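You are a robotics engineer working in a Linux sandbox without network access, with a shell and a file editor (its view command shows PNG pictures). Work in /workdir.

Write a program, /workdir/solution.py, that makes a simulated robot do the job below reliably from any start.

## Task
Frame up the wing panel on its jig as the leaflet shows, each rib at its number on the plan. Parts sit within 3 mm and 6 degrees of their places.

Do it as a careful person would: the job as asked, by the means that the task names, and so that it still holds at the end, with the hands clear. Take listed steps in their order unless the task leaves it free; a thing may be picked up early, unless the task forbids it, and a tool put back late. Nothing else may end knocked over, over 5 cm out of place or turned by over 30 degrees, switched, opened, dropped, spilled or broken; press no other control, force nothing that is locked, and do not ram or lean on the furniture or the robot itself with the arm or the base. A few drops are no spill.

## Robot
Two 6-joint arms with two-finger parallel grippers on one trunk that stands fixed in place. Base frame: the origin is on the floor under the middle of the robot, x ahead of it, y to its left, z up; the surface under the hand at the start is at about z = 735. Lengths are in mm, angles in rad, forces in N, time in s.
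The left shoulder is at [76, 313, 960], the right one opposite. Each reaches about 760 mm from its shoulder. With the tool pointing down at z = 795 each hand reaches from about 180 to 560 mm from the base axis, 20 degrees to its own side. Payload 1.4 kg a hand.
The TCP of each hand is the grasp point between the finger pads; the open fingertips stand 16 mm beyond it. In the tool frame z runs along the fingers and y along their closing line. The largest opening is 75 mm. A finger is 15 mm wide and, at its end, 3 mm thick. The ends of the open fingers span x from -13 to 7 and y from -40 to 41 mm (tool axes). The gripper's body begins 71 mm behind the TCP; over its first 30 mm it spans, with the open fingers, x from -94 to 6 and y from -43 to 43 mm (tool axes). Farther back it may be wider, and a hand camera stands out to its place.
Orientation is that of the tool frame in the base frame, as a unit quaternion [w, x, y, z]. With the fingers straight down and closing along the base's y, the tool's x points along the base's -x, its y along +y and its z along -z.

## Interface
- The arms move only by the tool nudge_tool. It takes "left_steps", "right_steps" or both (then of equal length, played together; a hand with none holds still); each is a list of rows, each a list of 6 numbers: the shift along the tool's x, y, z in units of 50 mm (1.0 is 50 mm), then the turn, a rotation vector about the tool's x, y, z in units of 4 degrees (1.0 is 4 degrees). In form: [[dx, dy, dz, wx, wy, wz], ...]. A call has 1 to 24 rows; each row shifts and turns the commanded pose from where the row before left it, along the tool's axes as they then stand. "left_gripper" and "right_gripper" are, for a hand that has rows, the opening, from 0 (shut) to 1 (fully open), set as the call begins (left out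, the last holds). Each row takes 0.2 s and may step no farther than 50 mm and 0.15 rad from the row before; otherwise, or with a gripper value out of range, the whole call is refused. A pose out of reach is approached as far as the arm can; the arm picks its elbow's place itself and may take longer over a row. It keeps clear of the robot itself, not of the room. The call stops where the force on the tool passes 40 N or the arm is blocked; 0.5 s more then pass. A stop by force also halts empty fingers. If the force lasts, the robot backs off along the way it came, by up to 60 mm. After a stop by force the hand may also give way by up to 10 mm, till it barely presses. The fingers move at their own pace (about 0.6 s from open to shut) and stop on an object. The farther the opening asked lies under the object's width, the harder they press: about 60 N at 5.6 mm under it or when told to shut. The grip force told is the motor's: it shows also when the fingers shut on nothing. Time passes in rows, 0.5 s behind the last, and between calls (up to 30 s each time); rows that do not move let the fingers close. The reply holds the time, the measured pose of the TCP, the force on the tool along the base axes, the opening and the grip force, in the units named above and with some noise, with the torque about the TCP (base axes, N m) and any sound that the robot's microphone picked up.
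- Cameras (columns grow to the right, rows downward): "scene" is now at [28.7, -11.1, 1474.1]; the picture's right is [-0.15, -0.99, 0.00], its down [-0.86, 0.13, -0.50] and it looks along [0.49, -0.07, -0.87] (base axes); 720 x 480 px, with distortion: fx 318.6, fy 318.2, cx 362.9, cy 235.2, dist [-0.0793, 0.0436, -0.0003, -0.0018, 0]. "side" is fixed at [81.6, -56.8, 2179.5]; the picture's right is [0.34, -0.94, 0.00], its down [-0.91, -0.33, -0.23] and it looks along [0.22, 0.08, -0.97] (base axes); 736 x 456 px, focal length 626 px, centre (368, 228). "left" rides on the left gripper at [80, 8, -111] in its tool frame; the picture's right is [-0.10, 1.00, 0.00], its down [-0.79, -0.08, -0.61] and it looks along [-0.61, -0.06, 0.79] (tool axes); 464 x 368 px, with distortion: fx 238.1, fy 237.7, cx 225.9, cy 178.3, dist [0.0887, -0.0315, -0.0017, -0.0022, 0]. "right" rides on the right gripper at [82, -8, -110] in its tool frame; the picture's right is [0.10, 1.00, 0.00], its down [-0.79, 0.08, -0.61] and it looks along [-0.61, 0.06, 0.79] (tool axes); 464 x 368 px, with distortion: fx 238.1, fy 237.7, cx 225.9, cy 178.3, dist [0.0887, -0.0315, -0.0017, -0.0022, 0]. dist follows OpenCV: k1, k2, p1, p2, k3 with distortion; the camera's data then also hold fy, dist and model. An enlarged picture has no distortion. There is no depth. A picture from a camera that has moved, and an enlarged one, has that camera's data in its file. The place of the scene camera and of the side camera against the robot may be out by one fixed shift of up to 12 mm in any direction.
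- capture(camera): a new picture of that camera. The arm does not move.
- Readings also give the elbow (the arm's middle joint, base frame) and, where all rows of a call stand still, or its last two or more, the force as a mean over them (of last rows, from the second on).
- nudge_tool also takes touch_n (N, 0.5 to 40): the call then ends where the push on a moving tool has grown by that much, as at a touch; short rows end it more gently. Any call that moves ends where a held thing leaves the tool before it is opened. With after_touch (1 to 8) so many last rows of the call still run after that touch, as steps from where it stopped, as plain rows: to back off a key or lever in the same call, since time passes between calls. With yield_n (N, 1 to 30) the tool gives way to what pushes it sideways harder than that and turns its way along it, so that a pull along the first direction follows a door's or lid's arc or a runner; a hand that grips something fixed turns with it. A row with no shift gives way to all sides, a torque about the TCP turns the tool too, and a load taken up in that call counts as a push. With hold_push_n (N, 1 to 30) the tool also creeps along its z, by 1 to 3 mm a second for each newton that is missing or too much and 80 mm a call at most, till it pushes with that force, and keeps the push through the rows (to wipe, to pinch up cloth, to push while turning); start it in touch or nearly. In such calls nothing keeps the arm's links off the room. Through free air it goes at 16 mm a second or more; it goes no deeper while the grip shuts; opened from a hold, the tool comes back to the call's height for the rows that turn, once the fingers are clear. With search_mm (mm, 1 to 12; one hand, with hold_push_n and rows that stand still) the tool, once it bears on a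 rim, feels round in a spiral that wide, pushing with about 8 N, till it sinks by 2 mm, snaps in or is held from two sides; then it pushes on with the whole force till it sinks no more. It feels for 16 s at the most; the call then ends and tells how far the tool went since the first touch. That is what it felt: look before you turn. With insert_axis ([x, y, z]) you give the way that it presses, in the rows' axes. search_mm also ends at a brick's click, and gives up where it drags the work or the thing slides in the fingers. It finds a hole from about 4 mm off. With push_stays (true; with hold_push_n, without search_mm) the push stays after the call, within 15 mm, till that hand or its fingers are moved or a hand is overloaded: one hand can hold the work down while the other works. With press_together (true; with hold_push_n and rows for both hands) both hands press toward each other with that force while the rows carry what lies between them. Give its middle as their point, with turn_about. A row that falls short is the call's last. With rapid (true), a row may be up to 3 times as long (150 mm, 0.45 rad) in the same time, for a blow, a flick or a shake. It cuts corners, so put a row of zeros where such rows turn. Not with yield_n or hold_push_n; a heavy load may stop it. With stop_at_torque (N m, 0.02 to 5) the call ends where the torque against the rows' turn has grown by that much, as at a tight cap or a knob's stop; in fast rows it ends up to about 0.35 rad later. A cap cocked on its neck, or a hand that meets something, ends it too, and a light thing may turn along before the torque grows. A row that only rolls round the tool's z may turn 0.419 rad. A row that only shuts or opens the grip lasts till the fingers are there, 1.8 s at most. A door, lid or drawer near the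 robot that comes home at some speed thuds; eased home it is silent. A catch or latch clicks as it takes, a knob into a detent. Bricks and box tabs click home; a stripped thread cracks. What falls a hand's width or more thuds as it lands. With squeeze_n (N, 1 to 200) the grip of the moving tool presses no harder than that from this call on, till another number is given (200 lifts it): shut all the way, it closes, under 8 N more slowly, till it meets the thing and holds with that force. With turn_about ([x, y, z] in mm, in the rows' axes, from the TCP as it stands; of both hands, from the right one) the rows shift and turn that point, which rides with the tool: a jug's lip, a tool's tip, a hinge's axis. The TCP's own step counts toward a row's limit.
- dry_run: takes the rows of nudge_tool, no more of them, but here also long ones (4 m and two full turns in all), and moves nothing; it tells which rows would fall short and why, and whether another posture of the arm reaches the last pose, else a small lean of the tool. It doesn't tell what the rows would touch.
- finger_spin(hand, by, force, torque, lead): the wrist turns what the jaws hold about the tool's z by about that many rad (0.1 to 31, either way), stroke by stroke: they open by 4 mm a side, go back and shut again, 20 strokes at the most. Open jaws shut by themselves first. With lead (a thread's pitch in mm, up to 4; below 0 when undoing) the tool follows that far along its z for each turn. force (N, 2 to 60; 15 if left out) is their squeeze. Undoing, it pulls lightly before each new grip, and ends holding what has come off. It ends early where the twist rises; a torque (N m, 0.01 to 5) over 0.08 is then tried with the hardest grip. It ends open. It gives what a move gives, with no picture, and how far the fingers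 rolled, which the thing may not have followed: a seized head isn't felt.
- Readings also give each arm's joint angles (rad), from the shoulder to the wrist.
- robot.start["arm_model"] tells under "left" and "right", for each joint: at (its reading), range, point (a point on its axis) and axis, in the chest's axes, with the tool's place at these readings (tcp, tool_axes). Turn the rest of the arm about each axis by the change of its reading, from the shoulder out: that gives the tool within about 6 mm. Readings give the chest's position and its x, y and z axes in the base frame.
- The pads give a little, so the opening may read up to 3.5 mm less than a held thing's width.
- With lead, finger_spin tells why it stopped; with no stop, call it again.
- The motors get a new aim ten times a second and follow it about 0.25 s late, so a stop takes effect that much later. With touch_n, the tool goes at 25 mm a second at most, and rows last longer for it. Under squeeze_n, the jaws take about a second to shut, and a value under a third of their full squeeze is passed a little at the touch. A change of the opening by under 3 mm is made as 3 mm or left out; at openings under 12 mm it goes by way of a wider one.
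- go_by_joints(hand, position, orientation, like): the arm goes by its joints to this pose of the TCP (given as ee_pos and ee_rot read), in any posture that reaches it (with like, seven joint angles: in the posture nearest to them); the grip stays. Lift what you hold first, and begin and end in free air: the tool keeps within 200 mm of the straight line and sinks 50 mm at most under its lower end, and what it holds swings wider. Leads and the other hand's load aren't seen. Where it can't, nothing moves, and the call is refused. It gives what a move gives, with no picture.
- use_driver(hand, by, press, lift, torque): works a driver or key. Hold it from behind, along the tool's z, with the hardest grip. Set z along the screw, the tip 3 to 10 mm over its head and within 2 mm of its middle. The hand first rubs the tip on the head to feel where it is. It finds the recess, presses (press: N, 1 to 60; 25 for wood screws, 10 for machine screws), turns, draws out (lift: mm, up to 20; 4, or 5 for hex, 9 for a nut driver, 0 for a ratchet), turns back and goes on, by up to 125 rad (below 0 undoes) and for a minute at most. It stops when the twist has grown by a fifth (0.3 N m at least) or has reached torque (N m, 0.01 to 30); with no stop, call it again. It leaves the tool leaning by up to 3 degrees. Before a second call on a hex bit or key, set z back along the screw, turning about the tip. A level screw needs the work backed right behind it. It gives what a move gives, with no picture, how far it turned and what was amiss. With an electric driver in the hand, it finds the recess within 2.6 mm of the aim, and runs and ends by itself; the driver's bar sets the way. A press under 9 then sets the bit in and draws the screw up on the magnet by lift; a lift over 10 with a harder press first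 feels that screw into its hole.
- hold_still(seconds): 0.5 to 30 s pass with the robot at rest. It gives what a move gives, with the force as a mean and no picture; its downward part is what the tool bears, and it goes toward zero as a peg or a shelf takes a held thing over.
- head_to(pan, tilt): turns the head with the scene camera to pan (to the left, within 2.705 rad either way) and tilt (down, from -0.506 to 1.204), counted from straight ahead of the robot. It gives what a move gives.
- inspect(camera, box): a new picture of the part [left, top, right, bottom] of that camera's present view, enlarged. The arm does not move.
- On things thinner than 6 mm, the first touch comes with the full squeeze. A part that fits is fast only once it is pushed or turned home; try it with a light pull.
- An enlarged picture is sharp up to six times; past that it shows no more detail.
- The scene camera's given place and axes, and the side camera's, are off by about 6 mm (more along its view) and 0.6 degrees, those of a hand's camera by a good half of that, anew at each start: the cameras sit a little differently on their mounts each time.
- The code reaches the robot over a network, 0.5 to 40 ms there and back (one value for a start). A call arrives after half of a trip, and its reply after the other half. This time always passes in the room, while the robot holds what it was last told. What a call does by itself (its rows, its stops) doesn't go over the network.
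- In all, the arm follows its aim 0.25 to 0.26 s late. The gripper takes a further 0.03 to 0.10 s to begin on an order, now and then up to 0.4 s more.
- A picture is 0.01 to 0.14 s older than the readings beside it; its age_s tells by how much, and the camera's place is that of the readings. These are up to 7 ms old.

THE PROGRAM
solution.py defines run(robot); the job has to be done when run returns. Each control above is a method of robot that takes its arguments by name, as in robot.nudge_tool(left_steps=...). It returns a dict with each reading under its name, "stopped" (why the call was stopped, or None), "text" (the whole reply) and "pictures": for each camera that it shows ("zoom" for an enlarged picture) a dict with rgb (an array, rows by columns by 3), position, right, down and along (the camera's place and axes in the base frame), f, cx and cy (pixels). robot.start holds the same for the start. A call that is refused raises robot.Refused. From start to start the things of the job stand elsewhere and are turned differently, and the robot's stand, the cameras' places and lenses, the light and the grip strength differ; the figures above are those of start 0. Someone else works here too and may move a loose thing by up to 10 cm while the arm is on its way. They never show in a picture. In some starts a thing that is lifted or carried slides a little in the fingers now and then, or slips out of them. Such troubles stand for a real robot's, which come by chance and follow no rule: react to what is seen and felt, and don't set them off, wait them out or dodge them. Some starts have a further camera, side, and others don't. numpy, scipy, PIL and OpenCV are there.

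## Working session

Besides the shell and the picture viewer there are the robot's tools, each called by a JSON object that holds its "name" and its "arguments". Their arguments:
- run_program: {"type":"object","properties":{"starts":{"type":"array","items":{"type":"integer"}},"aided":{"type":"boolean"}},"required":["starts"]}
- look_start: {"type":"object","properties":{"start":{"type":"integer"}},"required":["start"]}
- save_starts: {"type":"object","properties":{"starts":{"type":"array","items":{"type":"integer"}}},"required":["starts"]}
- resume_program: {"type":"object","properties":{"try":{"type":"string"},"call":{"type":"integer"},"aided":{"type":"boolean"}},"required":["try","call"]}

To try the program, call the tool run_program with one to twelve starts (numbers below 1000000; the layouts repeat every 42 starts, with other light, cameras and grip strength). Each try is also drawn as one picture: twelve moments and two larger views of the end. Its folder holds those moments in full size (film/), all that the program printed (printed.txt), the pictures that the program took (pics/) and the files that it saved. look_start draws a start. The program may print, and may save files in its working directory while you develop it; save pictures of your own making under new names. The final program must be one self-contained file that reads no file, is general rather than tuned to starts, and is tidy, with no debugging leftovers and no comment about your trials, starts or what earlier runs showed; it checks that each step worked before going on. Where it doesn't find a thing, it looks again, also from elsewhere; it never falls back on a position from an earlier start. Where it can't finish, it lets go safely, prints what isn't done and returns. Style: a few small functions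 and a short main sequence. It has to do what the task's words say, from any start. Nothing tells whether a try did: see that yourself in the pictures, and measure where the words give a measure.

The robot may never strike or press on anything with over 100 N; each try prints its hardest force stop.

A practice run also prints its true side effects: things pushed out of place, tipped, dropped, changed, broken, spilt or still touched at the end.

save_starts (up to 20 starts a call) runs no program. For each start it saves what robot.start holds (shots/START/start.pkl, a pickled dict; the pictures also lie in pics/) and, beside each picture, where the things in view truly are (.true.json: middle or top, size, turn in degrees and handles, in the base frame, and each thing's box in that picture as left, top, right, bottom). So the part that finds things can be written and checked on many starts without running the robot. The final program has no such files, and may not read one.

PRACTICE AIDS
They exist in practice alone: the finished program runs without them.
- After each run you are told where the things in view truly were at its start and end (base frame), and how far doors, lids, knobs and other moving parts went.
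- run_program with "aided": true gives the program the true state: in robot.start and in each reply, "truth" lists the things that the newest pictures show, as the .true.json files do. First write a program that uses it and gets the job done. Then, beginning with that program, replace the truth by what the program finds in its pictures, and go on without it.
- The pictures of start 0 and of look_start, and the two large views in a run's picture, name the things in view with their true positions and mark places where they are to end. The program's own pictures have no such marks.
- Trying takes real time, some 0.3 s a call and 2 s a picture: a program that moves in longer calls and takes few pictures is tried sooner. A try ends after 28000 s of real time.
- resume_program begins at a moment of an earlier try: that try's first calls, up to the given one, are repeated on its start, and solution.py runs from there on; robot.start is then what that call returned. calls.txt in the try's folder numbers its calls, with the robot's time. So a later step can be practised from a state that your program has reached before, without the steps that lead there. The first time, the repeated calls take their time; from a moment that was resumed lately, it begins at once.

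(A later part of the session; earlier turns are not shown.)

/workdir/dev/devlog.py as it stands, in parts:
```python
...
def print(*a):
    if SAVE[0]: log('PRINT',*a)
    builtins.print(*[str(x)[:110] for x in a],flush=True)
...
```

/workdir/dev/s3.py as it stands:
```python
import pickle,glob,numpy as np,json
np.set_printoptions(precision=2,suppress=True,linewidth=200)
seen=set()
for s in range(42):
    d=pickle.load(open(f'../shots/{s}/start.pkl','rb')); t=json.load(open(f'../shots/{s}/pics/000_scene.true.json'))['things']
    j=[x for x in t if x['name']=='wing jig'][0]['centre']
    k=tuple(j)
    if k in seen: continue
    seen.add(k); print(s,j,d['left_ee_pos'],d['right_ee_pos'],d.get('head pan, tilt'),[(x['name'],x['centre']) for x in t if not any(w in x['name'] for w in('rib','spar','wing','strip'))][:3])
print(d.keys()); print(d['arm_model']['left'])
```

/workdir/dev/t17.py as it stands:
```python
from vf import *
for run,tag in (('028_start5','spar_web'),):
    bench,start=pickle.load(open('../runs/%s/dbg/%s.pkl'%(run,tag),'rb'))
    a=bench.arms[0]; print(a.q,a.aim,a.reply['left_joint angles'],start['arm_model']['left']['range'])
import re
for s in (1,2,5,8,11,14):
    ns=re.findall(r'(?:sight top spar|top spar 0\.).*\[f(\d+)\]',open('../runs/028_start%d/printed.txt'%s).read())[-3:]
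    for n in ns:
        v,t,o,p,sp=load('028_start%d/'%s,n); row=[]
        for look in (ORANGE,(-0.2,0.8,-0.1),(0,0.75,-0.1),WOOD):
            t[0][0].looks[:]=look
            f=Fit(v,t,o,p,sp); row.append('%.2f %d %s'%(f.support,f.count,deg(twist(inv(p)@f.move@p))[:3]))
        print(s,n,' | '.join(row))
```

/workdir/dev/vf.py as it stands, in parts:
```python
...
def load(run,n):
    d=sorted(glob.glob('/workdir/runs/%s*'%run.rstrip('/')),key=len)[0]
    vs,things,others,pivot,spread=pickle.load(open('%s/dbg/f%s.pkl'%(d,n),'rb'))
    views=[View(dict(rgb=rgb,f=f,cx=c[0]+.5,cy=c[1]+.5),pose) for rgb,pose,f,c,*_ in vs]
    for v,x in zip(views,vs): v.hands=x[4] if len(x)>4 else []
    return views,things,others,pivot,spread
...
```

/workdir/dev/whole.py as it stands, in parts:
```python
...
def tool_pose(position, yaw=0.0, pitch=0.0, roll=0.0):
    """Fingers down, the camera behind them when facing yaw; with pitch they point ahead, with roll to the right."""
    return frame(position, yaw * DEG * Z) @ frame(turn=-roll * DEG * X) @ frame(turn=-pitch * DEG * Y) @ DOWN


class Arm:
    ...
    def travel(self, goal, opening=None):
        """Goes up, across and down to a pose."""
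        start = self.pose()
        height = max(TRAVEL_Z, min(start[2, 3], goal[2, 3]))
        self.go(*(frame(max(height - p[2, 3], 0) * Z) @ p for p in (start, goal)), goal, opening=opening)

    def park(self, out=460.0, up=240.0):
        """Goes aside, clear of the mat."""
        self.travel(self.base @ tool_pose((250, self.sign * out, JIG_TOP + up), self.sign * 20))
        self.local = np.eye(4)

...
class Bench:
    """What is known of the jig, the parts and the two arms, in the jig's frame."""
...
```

View /workdir/pics/m.png

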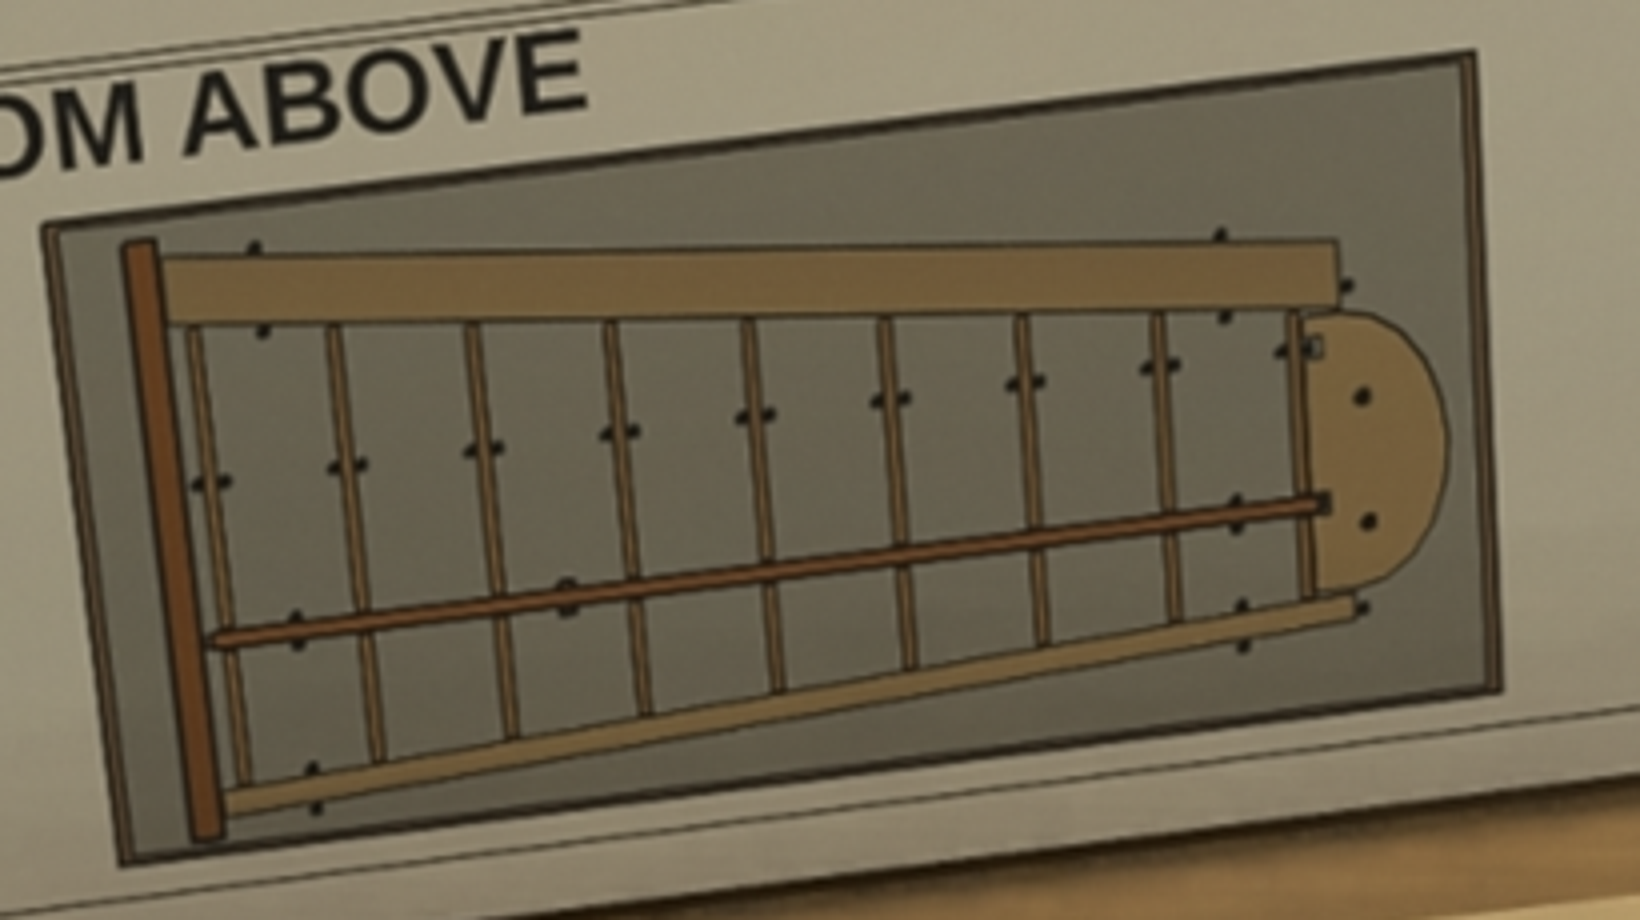

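```bash
cd /workdir; grep -n -A1 '"top spar", Shape' dev/src_0*/*.py src/*.py | cut -c1-220; grep -n -i "spar" dev/devlog.py dev/t17.py dev/t25.py dev/s3.py dev/e6.py | cut -c1-220; for r in runs/0*/solution.py; do grep -H -A1 '"top spar", Shape' $r | tail -1 | cut -c1-200; done | head; cat dev/mk.sh
```

```text
dev/src_028/e_bench.py:48:        Part("top spar", Shape().plate(box(-3, 3, 0, 6, 0.75), 0, -186, 186, ORANGE),
dev/src_028/e_bench.py-49-             spanwise(SPAR_X, 11.7, -90, web_height(11.7), 0.0202), (-21, 0, 0.5), 6),
--
dev/src_030/e_bench.py:49:        Part("top spar", Shape().plate(box(-3, 3, 0, 6, 0.75), 0, -186, 186, SPRUCE),
dev/src_030/e_bench.py-50-             spanwise(SPAR_X, 11.7, -90, web_height(11.7), 0.0202), (-21, 0, 0.5), 6),
--
dev/src_031/e_bench.py:49:        Part("top spar", Shape().plate(box(-3, 3, 0, 6, 0.75), 0, -186, 186, SPRUCE),
dev/src_031/e_bench.py-50-             spanwise(SPAR_X, 11.7, -90, web_height(11.7), 0.0202), (-21, 0, 0.5), 6),
--
dev/src_045/e_bench.py:55:        Part("top spar", Shape().plate(box(-3, 3, 0, 6, 0.75), 0, -186, 186, SPRUCE),
dev/src_045/e_bench.py-56-             spanwise(SPAR_X, 11.7, -90, web_height(11.7), 0.0202), (-21, 0, 0.5), 6, 26),
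--
src/e_bench.py:55:        Part("top spar", Shape().plate(box(-3, 3, 0, 6, 0.75), 0, -186, 186, SPRUCE),
src/e_bench.py-56-             spanwise(SPAR_X, 11.7, -90, web_height(11.7), 0.0202), (-21, 0, 0.5), 6, 26),
dev/devlog.py:32:    CUR[0]={'leading edge':'leading edge strip','trailing edge':'trailing edge strip','spar web':'slotted spar web','tip block':'wing tip block'}.get(tag,tag.replace('rib W','rib'))
dev/t17.py:2:for run,tag in (('028_start5','spar_web'),):
dev/t17.py:7:    ns=re.findall(r'(?:sight top spar|top spar 0\.).*\[f(\d+)\]',open('../runs/028_start%d/printed.txt'%s).read())[-3:]
dev/t25.py:16:        if p.name in ('leading edge','trailing edge','spar web','rib W1','rib W4','rib W9','top spar','tip block'):
dev/s3.py:9:    seen.add(k); print(s,j,d['left_ee_pos'],d['right_ee_pos'],d.get('head pan, tilt'),[(x['name'],x['centre']) for x in t if not any(w in x['name'] for w in('rib','spar','wing','strip'))][:3])
dev/e6.py:27:    go(L,[-60,170,70],0,0); go(L,[-115,165,45],0,25); shot(L,[-134,175,-3],70,'web root'); shot(L,[-166,140,0],70,'spar holder')
runs/015_start0/solution.py-             spanwise(SPAR_X, 11.7, -90, web_height(11.7), 0.0202), (-21, 0, -3), 6),
runs/015_start12/solution.py-             spanwise(SPAR_X, 11.7, -90, web_height(11.7), 0.0202), (-21, 0, -3), 6),
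runs/047_start122/solution.py-             spanwise(SPAR_X, 11.7, -90, web_height(11.7), 0.0202), (-21, 0, 0.5), 6, 26),
runs/047_start124/solution.py-             spanwise(SPAR_X, 11.7, -90, web_height(11.7), 0.0202), (-21, 0, 0.5), 6, 26),
runs/047_start84/solution.py-             spanwise(SPAR_X, 11.7, -90, web_height(11.7), 0.0202), (-21, 0, 0.5), 6, 26),
runs/047_start85/solution.py-             spanwise(SPAR_X, 11.7, -90, web_height(11.7), 0.0202), (-21, 0, 0.5), 6, 26),
runs/047_start86/solution.py-             spanwise(SPAR_X, 11.7, -90, web_height(11.7), 0.0202), (-21, 0, 0.5), 6, 26),
runs/047_start89/solution.py-             spanwise(SPAR_X, 11.7, -90, web_height(11.7), 0.0202), (-21, 0, 0.5), 6, 26),
runs/047_start90/solution.py-             spanwise(SPAR_X, 11.7, -90, web_height(11.7), 0.0202), (-21, 0, 0.5), 6, 26),
runs/047_start92/solution.py-             spanwise(SPAR_X, 11.7, -90, web_height(11.7), 0.0202), (-21, 0, 0.5), 6, 26),
#!/bin/bash
# makes solution.py one file from src/, with the log lines kept (dev) or dropped (final)
cd /workdir
python3 - "$@" <<'P'
import sys,glob,re
mode=sys.argv[1] if len(sys.argv)>1 else 'dev'
out=''
for f in sorted(glob.glob('src/[a-z]_*.py')):
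    for l in open(f):
        if re.match(r'from [a-z]_\w+ import \*',l): continue
        if '#DEV' in l and mode=='final': continue
        out+=l
if mode!='final': out="import sys; sys.path.insert(0,'/workdir/dev')\n"+out
if mode=='resume': out+="\n\ndef run(robot):\n    finish(resume(robot,'/workdir/runs/%s/dbg/%s.pkl'))\n"%(sys.argv[2],sys.argv[3])
if mode=='extra': out+='\n\n'+open(sys.argv[2]).read()
if mode=='final': open('solution.py','w').write(out)
else:
    open('dev/whole.py','w').write(out)
    open('solution.py','w').write("import os; os.environ['DEVRUN']='1'\nimport sys; sys.path.insert(0,'/workdir/dev')\nimport shutil; shutil.copy('/workdir/dev/whole.py','whole_copy.txt')\nfrom whole import run\n# %d\n"%(hash(out)%100000))
P
```

```bash
cd /workdir; for d in runs/04[05]_start*; do echo "== $d"; awk '/== checkpoint/{p=$3" "$4} p=="top spar"||p=="tip block"{ if($0~/ at |PLACED|RETRY|down off/) print p": "$0}' $d/log.txt | cut -c1-230; done 2>/dev/null | head -150
```

```text
== runs/040_start29
== runs/045_start32
== runs/045_start33
top spar:   at [-0.62  0.67 23.7  -0.38  0.96 -0.41] true [-36.  12.  40. -90.   1.]
top spar:   at [ 0.9  -0.87  0.13 -0.03 -0.9   0.03] true [-34.  11.  18. -90.   2.]
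top spar:   down off 1.05 0.25 rest 0 
top spar:   at [ 1.06 -0.69  0.27  0.16 -0.58  0.03] true [-34.  11.  18. -90.   1.]
top spar: PLACED top spar True 1.21 0.82 
tip block:   at [ 2.    1.39 34.05  1.56  1.05 -0.2 ] true [ -18. -195.   39.  -90.    2.]
tip block:   at [-1.03  0.05 16.42  0.4  -0.49  0.28] true [ -20. -197.   22.  -90.    1.]
tip block:   down off 1.03 6.34 rest 10.48 
tip block:   RETRY the tip block has not gone in 
tip block:   at [-0.81 -0.86 23.42 -0.44  0.27 -0.37] true [ -20. -198.   30.  -90.    0.]
tip block:   at [-0.05  0.39 16.33  0.04 -0.16 -0.03] true [ -19. -196.   22.  -90.    0.]
tip block:   down off 0.41 5.54 rest 10.93 
tip block:   RETRY the tip block has not gone in 
tip block:   at [ 0.69 -0.12 23.18  0.17  0.04  0.08] true [ -18. -197.   29.  -90.    0.]
tip block:   at [ 0.25 -0.99 11.23 -0.47  0.14 -0.3 ] true [ -18. -197.   18.  -90.    0.]
tip block:   down off 1.23 0.81 rest 10.82 
tip block:   at [ 0.38  0.27 -0.37 -0.16  0.32  0.34] true [ -18. -196.    6.  -89.    0.]
tip block: PLACED tip block True 0.67 0.63 
== runs/045_start34
top spar:   at [-0.31  1.96 23.   -0.13 -0.98 -0.23] true [-36.  13.  40. -90.   1.]
top spar:   at [ 0.81 -1.21  0.55  0.15 -0.58  0.2 ] true [-34.  11.  18. -90.   1.]
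top spar:   down off 1.50 1.05 rest 0 
top spar:   at [ 0.98 -0.91  0.46  0.21 -0.84  0.09] true [-34.  11.  18. -90.   1.]
top spar: PLACED top spar True 1.33 1.18 
tip block:   at [ 1.11  1.01 33.24  0.27  0.1  -0.01] true [ -18. -196.   39.  -90.    0.]
tip block:   at [-1.53 -0.58 16.42 -0.27 -0.    0.15] true [ -20. -198.   23.  -90.    0.]
tip block:   down off 1.53 5.69 rest 10.95 
tip block:   RETRY the tip block has not gone in 
tip block:   at [-0.68 -1.15 23.22 -0.33  0.62 -0.3 ] true [ -19. -198.   29.  -90.    0.]
tip block:   at [-0.4  -0.62 16.47 -0.13 -0.22  0.15] true [ -19. -197.   23.  -90.    0.]
tip block:   down off 0.74 5.30 rest 11.40 
tip block:   RETRY the tip block has not gone in 
tip block:   at [ 0.17  0.56 24.07 -0.09  0.1   0.03] true [ -19. -196.   30.  -90.    1.]
tip block:   at [ 0.02 -0.79 11.06 -0.48 -0.38 -0.01] true [ -19. -197.   17.  -90.    1.]
tip block:   down off 0.79 0.78 rest 11.53 
tip block:   at [ 0.13 -0.45 -0.07 -0.14  0.27 -0.35] true [ -18. -197.    6.  -90.    0.]
tip block: PLACED tip block True 0.73 0.28 
== runs/045_start35
top spar:   at [ 0.86  1.07 24.65 -0.13 -0.8  -0.14] true [-35.  12.  41. -90.   1.]
top spar:   at [ 0.62  0.48  0.73  0.21 -0.89  0.21] true [-34.  12.  18. -90.   1.]
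top spar:   down off 1.37 1.44 rest 0 
top spar:   at [ 0.76  0.19  0.69  0.3  -0.32  0.14] true [-34.  12.  18. -90.   1.]
top spar: PLACED top spar True 1.23 1.69 
tip block:   at [ 1.04  1.68 33.1  -0.16 -0.21 -0.1 ] true [ -18. -195.   39.  -90.    0.]
tip block:   at [ 0.39  1.   16.34  0.04 -0.21 -0.02] true [ -18. -196.   22.  -90.    1.]
tip block:   down off 1.02 7.54 rest 8.98 
tip block:   RETRY the tip block has not gone in 
tip block:   at [-0.55 -0.92 22.21 -0.05  0.01 -0.22] true [ -19. -197.   28.  -90.    0.]
tip block:   at [-0.04  0.16  8.89  0.23 -0.07 -0.14] true [ -19. -196.   15.  -90.    0.]
tip block:   down off 0.28 0.36 rest 9.05 
tip block:   at [-0.02 -0.26 -0.15 -0.05  0.11 -0.54] true [ -19. -197.    6.  -91.    0.]
tip block: PLACED tip block True 0.69 0.24 
== runs/045_start36
top spar:   at [-1.12 -1.44 23.85 -0.04  2.27  0.06] true [-37.  11.  40. -90.   1.]
top spar:   at [-0.07  0.69  0.24  0.15 -0.91  0.11] true [-35.  12.  18. -90.   3.]
top spar:   down off 0.70 0.77 rest 0 
top spar:   at [-0.03  1.13  0.88 -0.2   0.76  0.02] true [-35.  12.  18. -90.   1.]
top spar: PLACED top spar True 1.14 1.56 
tip block:   at [-0.63  1.83 36.15  0.23  0.92  0.59] true [ -20. -194.   42.  -89.    1.]
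tip block:   at [ 1.27  0.5  16.89  0.46 -0.34 -0.11] true [ -18. -195.   23.  -90.    1.]
tip block:   down off 1.27 4.04 rest 13.12 
tip block:   RETRY the tip block has not gone in 
tip block:   at [ 1.47  0.11 24.51  0.24 -0.19 -0.13] true [ -18. -196.   31.  -90.    1.]
tip block:   at [ 0.73 -0.16 12.76 -0.24 -0.31 -0.2 ] true [ -18. -195.   19.  -90.    1.]
tip block:   down off 0.73 0.72 rest 13.23 
tip block:   at [-0.08 -0.12 -0.18  0.02  0.4   0.89] true [ -18. -196.    6.  -89.    0.]
tip block: PLACED tip block True 0.83 0.51 
== runs/045_start37
top spar:   at [-1.2  -0.3  21.64 -0.38  1.2  -0.1 ] true [-37.  11.  39. -90.   1.]
top spar:   at [ 0.93 -1.05  0.08  0.07 -1.06 -0.05] true [-34.  11.  18. -90.   2.]
top spar:   down off 1.06 0.35 rest 0 
top spar:   at [ 0.87 -1.14  0.03  0.07 -0.61  0.01] true [-34.  11.  18. -90.   1.]
top spar: PLACED top spar True 1.14 0.27 
tip block:   at [ 2.77  0.16 32.95  0.49 -0.49 -0.09] true [ -16. -196.   38.  -90.    1.]
tip block:   at [ 0.37  0.32  9.51 -0.06 -0.16  0.12] true [ -18. -196.   16.  -90.    0.]
tip block:   down off 0.47 0.25 rest 9.40 
tip block:   at [ 0.29  0.39 -0.14 -0.09  0.04  0.22] true [ -18. -196.    6.  -90.    0.]
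tip block: PLACED tip block True 0.56 0.17 
== runs/045_start44
top spar:   at [-1.28 -0.2  22.72 -0.61  1.56  0.19] true [-37.  13.  39. -90.   1.]
top spar:   at [ 0.12  1.88  0.65 -0.14 -1.1  -0.02] true [-34.  13.  18. -90.   2.]
top spar:   down off 1.89 1.13 rest 0 
top spar:   at [ 0.48  2.15  0.83 -0.18 -0.06  0.03] true [-34.  13.  18. -90.   1.]
top spar: PLACED top spar True 2.16 1.43 
tip block:   at [ 1.26  1.38 32.48  0.77 -0.52 -0.08] true [ -17. -195.   37.  -90.    1.]
tip block:   at [-0.18 -0.69 10.58 -0.39  0.08  0.03] true [ -19. -197.   17.  -90.    0.]
tip block:   down off 0.71 0.48 rest 11.00 
tip block:   at [-0.2   0.38 -0.24  0.    0.39  0.02] true [ -19. -196.    6.  -90.    0.]
tip block: PLACED tip block True 0.39 0.55 
== runs/045_start48
top spar:   at [ 0.19 -1.11 21.86  0.11  0.53  0.09] true [-36.  12.  39. -90.   1.]
top spar:   at [ 0.31 -1.47  1.26 -0.47 -0.14 -0.24] true [-35.  11.  18. -90.   1.]
top spar:   down off 1.51 2.80 rest 0 
top spar:   at [ 0.51 -1.06  0.24 -0.17 -0.63 -0.27] true [-35.  11.  18. -90.   1.]
top spar: PLACED top spar True 1.33 0.82 
tip block:   at [ 1.1   0.57 30.99  0.35 -0.2  -0.38] true [ -18. -195.   37.  -90.    0.]
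tip block:   at [-0.71 -0.73  9.22 -0.68  0.48  0.12] true [ -19. -197.   16.  -90.    1.]
tip block:   down off 0.83 0.96 rest 9.79 
tip block:   at [-0.4  -0.26 -0.24 -0.04  0.36  0.01] true [ -19. -196.    6.  -90.    0.]
tip block: PLACED tip block True 0.40 0.53 
== runs/045_start50
top spar:   at [ 0.93  0.65 24.15  0.28 -0.11  0.68] true [-35.  12.  42. -89.   1.]
top spar:   at [ 0.81 -0.    0.01 -0.04 -1.48 -0.33] true [-34.  13.  18. -90.   1.]
top spar:   down off 1.80 0.17 rest 0 
top spar:   at [ 0.93 -0.14  0.02 -0.1  -1.08 -0.33] true [-34.  13.  18. -90.   1.]
top spar: PLACED top spar True 1.94 0.36 
tip block:   at [ 0.17  2.04 35.35  2.25  0.81  0.43] true [ -18. -195.   40.  -90.    2.]
tip block:   at [-0.05 -0.12 12.24  0.09 -0.29  0.02] true [ -18. -196.   18.  -90.    0.]
tip block:   down off 0.13 0.88 rest 12.86 
tip block:   at [-0.08 -0.02 -0.13  0.06  0.02 -0.08] true [ -18. -196.    6.  -90.    0.]
tip block: PLACED tip block True 0.14 0.19 
== runs/045_start51
top spar:   at [-0.86 -0.61 23.75 -0.41  1.55  0.14] true [-37.  12.  40. -90.   1.]
top spar:   at [ 0.39 -1.3   0.77 -0.29 -0.08 -0.06] true [-35.  12.  18. -90.   2.]
top spar:   down off 1.32 1.72 rest 0 
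top spar:   at [ 0.41  0.64  0.67 -0.24 -0.19 -0.17] true [-35.  12.  18. -90.   1.]
top spar: PLACED top spar True 0.95 1.46 
tip block:   at [ 1.65  0.6  31.36  0.13 -0.04 -0.57] true [ -18. -196.   37.  -90.    0.]
tip block:   at [ 0.61 -0.64  9.14 -0.31 -0.2  -0.42] true [ -18. -197.   15.  -90.    1.]
tip block:   down off 0.97 0.53 rest 9.52 
tip block:   at [ 0.43 -0.32 -0.13 -0.07  0.26  0.1 ] true [ -18. -197.    6.  -90.    0.]
tip block: PLACED tip block True 0.51 0.33 
== runs/045_start53
top spar:   at [ 0.85  0.77 24.76 -0.28 -0.43 -0.6 ] true [-35.  12.  41. -91.   1.]
top spar:   at [ 0.87 -0.85  0.2   0.04 -0.42  0.03] true [-34.  11.  18. -90.   1.]
top spar:   down off 0.99 0.36 rest 0 
top spar:   at [ 1.02 -1.03  0.2   0.04 -0.46 -0.02] true [-34.  11.  18. -90.   1.]
top spar: PLACED top spar True 1.05 0.35 
tip block:   at [ 0.48  2.26 35.95  1.26  1.47  0.35] true [ -18. -195.   41.  -90.    2.]
tip block:   at [ 0.02  0.66 16.79 -0.02 -0.2  -0.15] true [ -19. -196.   23.  -90.    1.]
tip block:   down off 0.78 4.74 rest 12.21 
tip block:   RETRY the tip block has not gone in 
tip block:   at [ 1.16 -0.11 23.55  0.09 -0.11 -0.13] true [ -17. -197.   30.  -90.    1.]
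tip block:   at [-0.89 -0.21 16.61 -0.22  0.16 -0.12] true [ -19. -197.   23.  -90.    0.]
tip block:   down off 0.99 4.54 rest 12.30 
tip block:   RETRY the tip block has not gone in 
tip block:   at [-0.65  0.19 24.09 -0.33  0.31 -0.19] true [ -19. -197.   30.  -90.    0.]
tip block:   at [ 0.46  0.69 13.03 -0.18 -0.38 -0.08] true [ -18. -196.   19.  -90.    1.]
tip block:   down off 0.76 1.38 rest 12.01 
tip block:   at [-0.1   0.56 -0.25 -0.1   0.2   0.03] true [ -18. -196.    6.  -90.    0.]
tip block: PLACED tip block True 0.58 0.41 
== runs/045_start71
top spar:   at [ 0.86 -1.18 22.72 -0.33 -0.33 -0.17] true [-35.  10.  40. -90.   1.]
top spar:   at [ 1.23 -0.42  0.27  0.04  0.03 -0.01] true [-34.  11.  18. -90.   1.]
top spar:   down off 1.26 0.40 rest 0 
top spar:   at [ 1.24  0.02  0.24  0.15 -0.41  0.02] true [-34.  11.  18. -90.   1.]
top spar: PLACED top spar True 1.32 0.74 
```

```bash
cd /workdir; cat dev/x3.py | head -60; cat dev/devlog.py | head -120; python3 - <<'E'
import json,numpy as np,cv2
d=json.load(open('runs/002_start0/pics/002_zoom.json'));print(d)
R=np.array([d['right'],d['down'],d['along']]).T;p=np.array(d['position'])
def ray(u,v): return R@np.array([(u-d['cx'])/d['f'],(v-d['cy'])/d['f'],1])
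for u,v in ((622,432),(400,465)):
    r=ray(u,v); print(p+r*(737-p[2])/r[2])
E
```

```text
def run(robot):
    import devlog
    bench=resume(robot,'/workdir/runs/045_start32/dbg/rib_W1.pkl')
    devlog.CUR[0]='rib1'
    part=bench.parts[3]
    arm, grip, goal = plan(bench, part, 0)
    arm.mate.park(400, 130)
    arm.local = np.eye(4)
    pick(bench, part, arm, grip)
    posts = viewpoints(arm.mate, part, arm.grip)
    def above(height,off=(0,0)): return frame((*off,height)) @ part.place @ inv(arm.grip)
    def state(tag):
        note('STATE',tag,deg(gap(part.place,arm.pose()@arm.grip)),arm.reply[arm.side+'_contact_force'])
    hover=part.entry+2.5
    arm.travel(above(hover+16))
    for k,(off,how) in enumerate([((1.8,0),'search'),((1.8,0),'dither'),((-1.8,0),'dither'),((-1.8,0),'search'),((1.5,1.5),'dither'),((0,-2.2),'dither'),((0,2.2),'search'),((2.5,0),'dither')]):
        arm.settle(above(hover+4),2.5)
        bench.sight(part, arm, posts, [3,1,3,2,2,1], 1)
        arm.settle(above(hover,off),0.6)
        arm.lower(above(hover,off),hover+4)
        state('lowered %s'%(off,)); bench.sight(part, arm, posts, [1.5, 1, 2, 1.5, 1.5, 0.5])
        if part.off(part.pose,part.place)[1]>2:
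            if how=='search':
                with suppress(Trouble):
                    arm.send([arm.aim]*2,hold_push_n=10,search_mm=3,insert_axis=(-arm.pose()[2,:3]).tolist())
                note([l for l in arm.reply['text'].split('\n') if not l.startswith(('left','right','chest','head'))])
                arm.restart()
            else:
                q=arm.solve(above(-8),arm.q)[0]
                signs=np.array([[1,1,1,1,1,1],[-1,-1,-1,-1,-1,-1],[1,-1,1,1,-1,-1],[-1,1,-1,-1,1,1],[1,1,-1,1,1,-1],[-1,-1,1,-1,-1,1]])
                arm.send(np.repeat([q+1.3*FRICTION*s for s in np.r_[signs,signs[:4]]]+[q],2,0))
            state(how); bench.sight(part, arm, posts, [1.5, 1, 2, 1.5, 1.5, 0.5])
        arm.lift(part.entry+3); state('lifted')
import numpy as np, cv2, os, pickle, time, builtins
np.set_printoptions(precision=2,suppress=True,linewidth=220)
N=[0]; T0=time.time(); SAVE=[bool(os.environ.get('DEVRUN'))]; LOG=[None]
def log(*a):
    if not SAVE[0]: return builtins.print(*a)
    if LOG[0] is None: LOG[0]=open('log.txt','w')
    builtins.print(*a,file=LOG[0],flush=True)
def print(*a):
    if SAVE[0]: log('PRINT',*a)
    builtins.print(*[str(x)[:110] for x in a],flush=True)
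def deg(t): return np.array(t)*[1,1,1,57.3,57.3,57.3]
def overlay(fit,s=1.5,gamma=.8):
    out=[];k=0
    for v,r in getattr(fit,'used',[]):
        im=cv2.resize((255*(v.rgb/255)**gamma).astype(np.uint8),None,fx=s,fy=s,interpolation=cv2.INTER_CUBIC)
        for p,b,w in zip(v.project(r[:,:3]),fit.belief[k:k+len(r)],r[:,6]):
            cv2.circle(im,tuple(np.round(((p+.5)*s-.5)*16).astype(int)),12,((0,160,0) if w>.5 else (0,200,255)) if b>.5 else (255,0,0),-1,cv2.LINE_AA,4)
        k+=len(r); out.append(im)
    return out
CUR=[None]; SEEN={}; VERB=[None]
def note(*a,fit=None,truth=False):
    tag=''
    if truth and CUR[0] in SEEN and 'wing jig' in SEEN: tag='true '+str(SEEN[CUR[0]]-SEEN['wing jig']*[1,1,0,0,0]-[0,0,763,0,0])
    if fit is not None:
        N[0]+=1; tag='[f%d]'%N[0]
        if SAVE[0]:
            os.makedirs('dbg',exist_ok=True)
            pickle.dump(getattr(fit,'args',None),open('dbg/f%d.pkl'%N[0],'wb'))
    log(*[('%.2f'%x if isinstance(x,(float,np.floating)) else np.array(x) if isinstance(x,list) else x) for x in a],tag)
def checkpoint(bench,tag):
    r=bench.robot
    CUR[0]={'leading edge':'leading edge strip','trailing edge':'trailing edge strip','spar web':'slotted spar web','tip block':'wing tip block'}.get(tag,tag.replace('rib W','rib'))
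    if not SAVE[0]: return
    os.makedirs('dbg',exist_ok=True)
    for o in [bench,*bench.arms]: o.robot=None
    pickle.dump((bench,r.start),open('dbg/%s.pkl'%tag.replace(' ','_'),'wb'))
    for o in [bench,*bench.arms]: o.robot=r
    log('== checkpoint',tag,'calls',r._n,'robot time',max(a.reply['time'] for a in bench.arms),'real %.0f cpu %.0f'%(time.time()-T0,time.process_time()))
class spy:
    def __init__(s,robot,start=None):
        s._r=robot; s.start=start or robot.start; s.Refused=robot.Refused; s._seen=SEEN; s._n=0
    def __getattr__(s,k):
        f=getattr(s._r,k)
        def call(**a):
            s._n+=1
            try: r=f(**a)
            except s.Refused as e: log('        REFUSED',k,e); raise
            for t in r.get('truth') or []:
                key=t['name'] if t['name']!='numbered rib' else 'rib%d'%(1+round((152-max(t['size']))/7))
                v=np.array(t['centre']+[t['yaw'],t['tilt']]); o=s._seen.get(key); s._seen[key]=v
                if o is not None:
                    d=v-o; d[3]=(d[3]+180)%360-180
                    if np.abs(d).max()>1.5 and key not in ('green project board',CUR[0]): log('        TRUTH',key,v,'change',d)
            if VERB[0] and k!='inspect': log('          call',s._n,k,[(h,np.array(r[h+'_joint angles'])[[0,1,3,4,5,6]].round(3).tolist(),r[h+'_contact_force'],r[h+'_ee_pos']) for h in VERB[0]])
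            if r.get('stopped'): log('        STOPPED call',s._n,r['stopped'][:90],[(h,np.array(r[h+'_joint angles'])[[0,1,3,4,5,6]].round(2).tolist(),r[h+'_contact_force']) for h in ('left','right') if h in r['stopped']])
            if 'sound' in r['text'].lower() or 'heard' in r['text'].lower(): log('        SOUND',[l for l in r['text'].split('\n') if 'sound' in l.lower() or 'heard' in l.lower()])
            return r
        return call
def resume(robot,path):
    bench,start=pickle.load(open(path,'rb'))
    r=spy(robot,start)
    for o in [bench,*bench.arms]: o.robot=r
    return bench
{'position': [28.7, -11.2, 1474.1], 'right': [-0.147, -0.9891, -0.0001], 'down': [-0.8569, 0.1274, -0.4995], 'along': [0.4941, -0.0734, -0.8663], 'f': 1107.9, 'cx': 495.1, 'cy': 681.7, 'age_s': 0.029}
[ 684.29747516 -221.85250617  737.        ]
[675.39464874 -24.0666889  737.        ]
```

```bash
cd /workdir; cat > dev/x4.py <<'E'
def run(robot):
    bench=Bench(robot)
    for a in bench.arms: a.park()
    arm=bench.arms[1]
    for y in (50,10,-30,-70,-100):
        arm.travel(tool_pose((555,y,75),0,22),opening=75)
        robot.inspect(camera='right',box=[0,0,464,368])
        robot.inspect(camera='right',box=[152,90,312,217])
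        robot.inspect(camera='right',box=[152,150,312,277])
    arm.park()
E
dev/mk.sh extra dev/x4.py
```

```text
(no output)
```

{"name": "run_program", "arguments": {"starts": [5], "aided": true}}

```text
start 5: the program ran to its end; ended at 26 s after 24 calls; force stops 0; side effects: none; picture: runs/048_start5/film.png
truly, at the start (base frame, mm): wing jig middle [393.0, 80.0, 761.0], turned -90.0 degrees; leading edge strip middle [580.0, 86.0, 767.0], turned -93.0 degrees; trailing edge strip middle [534.0, 86.0, 762.0], turned -84.0 degrees; slotted spar web middle [259.0, 90.0, 756.0], turned -90.0 degrees; numbered rib middle [361.0, -265.0, 759.0], turned -180.0 degrees; numbered rib middle [361.0, 432.0, 759.0], turned 180.0 degrees; numbered rib middle [473.0, -262.0, 758.0], turned 180.0 degrees; numbered rib middle [473.0, 434.0, 758.0], turned 180.0 degrees; numbered rib middle [305.0, -260.0, 758.0], turned -180.0 degrees; numbered rib middle [305.0, 437.0, 757.0], turned -180.0 degrees; numbered rib middle [417.0, -257.0, 757.0], turned 180.0 degrees; numbered rib middle [417.0, 439.0, 756.0], turned 180.0 degrees; numbered rib middle [529.0, 440.0, 756.0], turned 180.0 degrees; top spar middle [227.0, 80.0, 762.0], turned -90.0 degrees; wing tip block middle [536.0, -234.0, 753.0], turned -4.0 degrees; green project board middle [405.0, 80.0, 747.0], turned -90.0 degrees
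truly, at the end (base frame, mm): wing jig middle [393.0, 80.0, 761.0], turned -90.0 degrees; leading edge strip middle [580.0, 86.0, 767.0], turned -93.0 degrees; trailing edge strip middle [534.0, 86.0, 762.0], turned -84.0 degrees; slotted spar web middle [259.0, 90.0, 756.0], turned -90.0 degrees; numbered rib middle [361.0, -265.0, 759.0], turned -180.0 degrees; numbered rib middle [361.0, 432.0, 759.0], turned -180.0 degrees; numbered rib middle [473.0, -262.0, 758.0], turned -180.0 degrees; numbered rib middle [473.0, 434.0, 758.0], turned -180.0 degrees; numbered rib middle [305.0, -260.0, 758.0], turned -180.0 degrees; numbered rib middle [305.0, 437.0, 757.0], turned -180.0 degrees; numbered rib middle [417.0, -257.0, 757.0], turned -180.0 degrees; numbered rib middle [417.0, 439.0, 756.0], turned -180.0 degrees; numbered rib middle [529.0, 440.0, 756.0], turned -180.0 degrees; top spar middle [227.0, 80.0, 762.0], turned -90.0 degrees; wing tip block middle [536.0, -234.0, 753.0], turned -4.0 degrees; carbon arm middle [149.0, 784.0, 952.0], turned 3.0 degrees
```

```bash
cd /workdir; dev/mk.sh final; python3 - <<'E'
from PIL import Image
import glob
fs=sorted(glob.glob('runs/048_start5/pics/*zoom.png'))
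W=Image.new('RGB',(5*330,3*262))
for i,f in enumerate(fs[:15]):
    im=Image.open(f); print(f,im.size); W.paste(im.resize((330,262)),((i//3)*330,(i%3)*262))
W.save('pics/m.png')
E
```

```text
runs/048_start5/pics/007_zoom.png (464, 374)
runs/048_start5/pics/008_zoom.png (464, 374)
runs/048_start5/pics/009_zoom.png (464, 374)
runs/048_start5/pics/011_zoom.png (464, 374)
runs/048_start5/pics/012_zoom.png (464, 374)
runs/048_start5/pics/013_zoom.png (464, 374)
runs/048_start5/pics/016_zoom.png (464, 374)
runs/048_start5/pics/017_zoom.png (464, 374)
runs/048_start5/pics/018_zoom.png (464, 374)
runs/048_start5/pics/020_zoom.png (464, 374)
runs/048_start5/pics/021_zoom.png (464, 374)
runs/048_start5/pics/022_zoom.png (464, 374)
runs/048_start5/pics/024_zoom.png (464, 374)
runs/048_start5/pics/025_zoom.png (464, 374)
runs/048_start5/pics/026_zoom.png (464, 374)
```

View /workdir/pics/m.png

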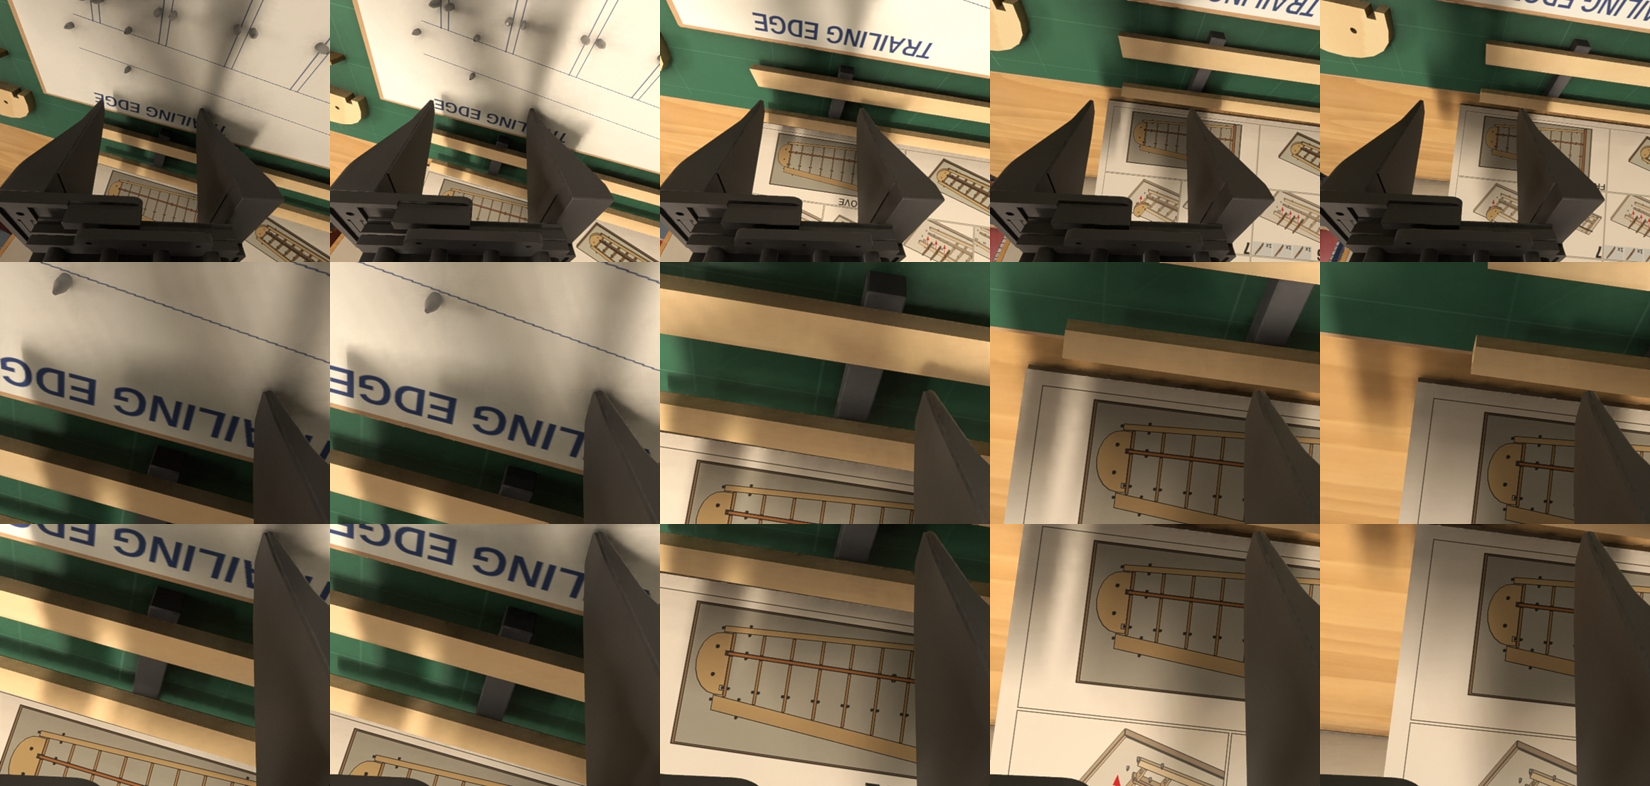

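```bash
cd /workdir; cat > dev/x4.py <<'E'
def run(robot):
    bench=Bench(robot)
    for a in bench.arms: a.park()
    arm=bench.arms[1]
    arm.travel(tool_pose((450,-70,90),0,22),opening=75)
    arm.travel(tool_pose((555,-70,75),0,22),opening=75)
    robot.inspect(camera='right',box=[0,0,464,368])
    robot.inspect(camera='right',box=[190,160,267,221])
    robot.inspect(camera='right',box=[305,165,382,226])
    arm.park()
    arm=bench.arms[0]
    arm.travel(tool_pose((450,100,90),-20,22),opening=75)
    for y,yaw in ((80,-20),(60,-25),(100,0)):
        arm.travel(tool_pose((555,y,75),yaw,25),opening=75)
        robot.inspect(camera='left',box=[0,0,464,368])
        for b in ([150,150],[150,195],[210,150],[210,195]):
            robot.inspect(camera='left',box=[b[0],b[1],b[0]+77,b[1]+61])
    arm.park()
E
dev/mk.sh extra dev/x4.py
```

```text
(no output)
```

{"name": "run_program", "arguments": {"starts": [5], "aided": true}}

```text
start 5: the program ran to its end; ended at 33 s after 28 calls; force stops 0; side effects: none; picture: runs/049_start5/film.png
truly, at the start (base frame, mm): wing jig middle [393.0, 80.0, 761.0], turned -90.0 degrees; leading edge strip middle [580.0, 86.0, 767.0], turned -93.0 degrees; trailing edge strip middle [534.0, 86.0, 762.0], turned -84.0 degrees; slotted spar web middle [259.0, 90.0, 756.0], turned -90.0 degrees; numbered rib middle [361.0, -265.0, 759.0], turned -180.0 degrees; numbered rib middle [361.0, 432.0, 759.0], turned 180.0 degrees; numbered rib middle [473.0, -262.0, 758.0], turned 180.0 degrees; numbered rib middle [473.0, 434.0, 758.0], turned 180.0 degrees; numbered rib middle [305.0, -260.0, 758.0], turned -180.0 degrees; numbered rib middle [305.0, 437.0, 757.0], turned -180.0 degrees; numbered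 rib middle [417.0, -257.0, 757.0], turned 180.0 degrees; numbered rib middle [417.0, 439.0, 756.0], turned 180.0 degrees; numbered rib middle [529.0, 440.0, 756.0], turned 180.0 degrees; top spar middle [227.0, 80.0, 762.0], turned -90.0 degrees; wing tip block middle [536.0, -234.0, 753.0], turned -4.0 degrees; green project board middle [405.0, 80.0, 747.0], turned -90.0 degrees
truly, at the end (base frame, mm): wing jig middle [393.0, 80.0, 761.0], turned -90.0 degrees; leading edge strip middle [580.0, 86.0, 767.0], turned -93.0 degrees; trailing edge strip middle [534.0, 86.0, 762.0], turned -84.0 degrees; slotted spar web middle [259.0, 90.0, 756.0], turned -90.0 degrees; numbered rib middle [361.0, -265.0, 759.0], turned -180.0 degrees; numbered rib middle [361.0, 432.0, 759.0], turned 180.0 degrees; numbered rib middle [473.0, -262.0, 758.0], turned 180.0 degrees; numbered rib middle [473.0, 434.0, 758.0], turned 180.0 degrees; numbered rib middle [305.0, -260.0, 758.0], turned -180.0 degrees; numbered rib middle [305.0, 437.0, 757.0], turned -180.0 degrees; numbered rib middle [417.0, -257.0, 757.0], turned 180.0 degrees; numbered rib middle [417.0, 439.0, 756.0], turned 180.0 degrees; numbered rib middle [529.0, 440.0, 756.0], turned 180.0 degrees; top spar middle [227.0, 80.0, 762.0], turned -90.0 degrees; wing tip block middle [536.0, -234.0, 753.0], turned -4.0 degrees; carbon arm middle [149.0, 784.0, 952.0], turned 3.0 degrees
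```

```bash
cd /workdir; dev/mk.sh final; python3 - <<'E'
from PIL import Image
import glob
fs=sorted(glob.glob('runs/049_start5/pics/*zoom.png'))
W=Image.new('RGB',(5*330,4*262))
idx=[0,1,2]+list(range(5,20))
for i,f in zip(idx,fs):
    im=Image.open(f); print(i,f,im.size); W.paste(im.resize((330,262)),((i%5)*330,(i//5)*262))
W.save('pics/m.png')
E
```

```text
0 runs/049_start5/pics/007_zoom.png (464, 374)
1 runs/049_start5/pics/008_zoom.png (464, 374)
2 runs/049_start5/pics/009_zoom.png (464, 374)
5 runs/049_start5/pics/015_zoom.png (464, 374)
6 runs/049_start5/pics/016_zoom.png (464, 374)
7 runs/049_start5/pics/017_zoom.png (464, 374)
8 runs/049_start5/pics/018_zoom.png (464, 374)
9 runs/049_start5/pics/019_zoom.png (464, 374)
10 runs/049_start5/pics/021_zoom.png (464, 374)
11 runs/049_start5/pics/022_zoom.png (464, 374)
12 runs/049_start5/pics/023_zoom.png (464, 374)
13 runs/049_start5/pics/024_zoom.png (464, 374)
14 runs/049_start5/pics/025_zoom.png (464, 374)
15 runs/049_start5/pics/027_zoom.png (464, 374)
16 runs/049_start5/pics/028_zoom.png (464, 374)
17 runs/049_start5/pics/029_zoom.png (464, 374)
18 runs/049_start5/pics/030_zoom.png (464, 374)
19 runs/049_start5/pics/031_zoom.png (464, 374)
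```

View /workdir/pics/m.png

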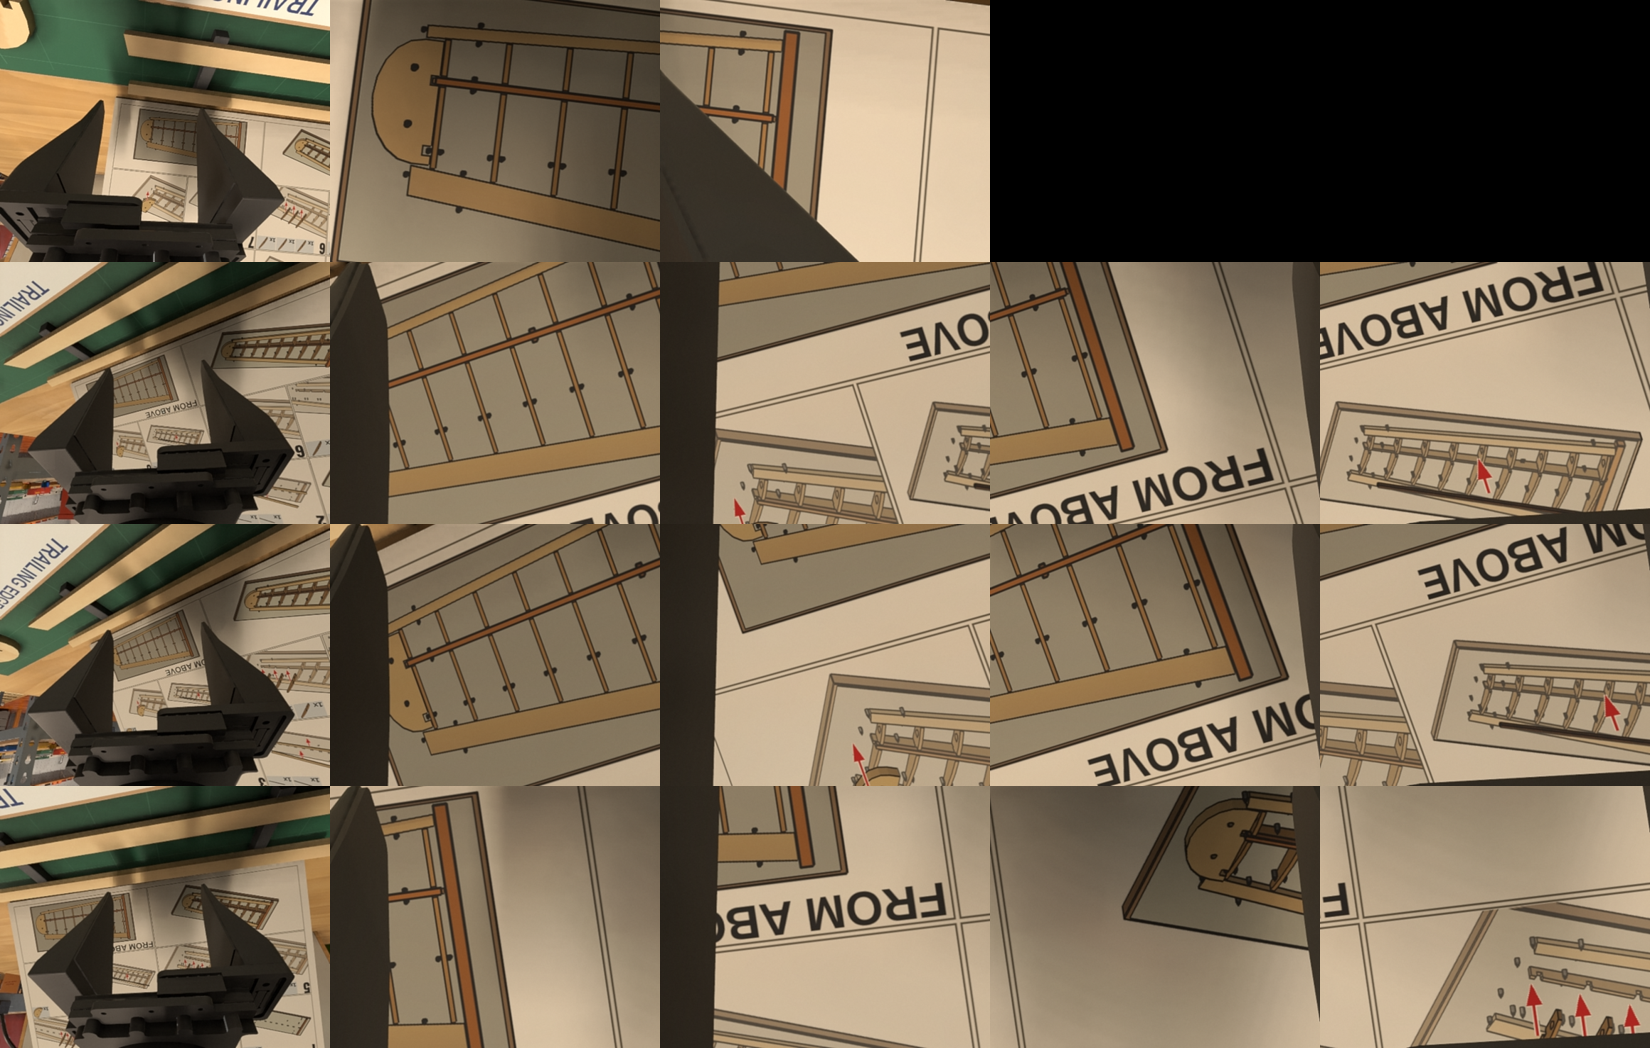

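```bash
cd /workdir; python3 - <<'E'
from PIL import Image
import numpy as np
P='runs/049_start5/pics/'
W=Image.new('RGB',(1600,1120))
def crop(f,cx,cy,k):
    im=Image.open(P+f).crop((cx-80,cy-56,cx+80,cy+56)).resize((800,560),Image.BICUBIC)
    a=np.array(im).astype(float); a=255*(a/np.percentile(a,99.5)).clip(0,1)**0.8
    W.paste(Image.fromarray(a.astype(np.uint8)),((k%2)*800,(k//2)*560))
crop('008_zoom.png',195,118,0)
crop('022_zoom.png',140,185,1)
crop('009_zoom.png',120,165,2)
crop('028_zoom.png',140,152,3)
W.save('pics/m.png')
E
```

```text
(no output)
```

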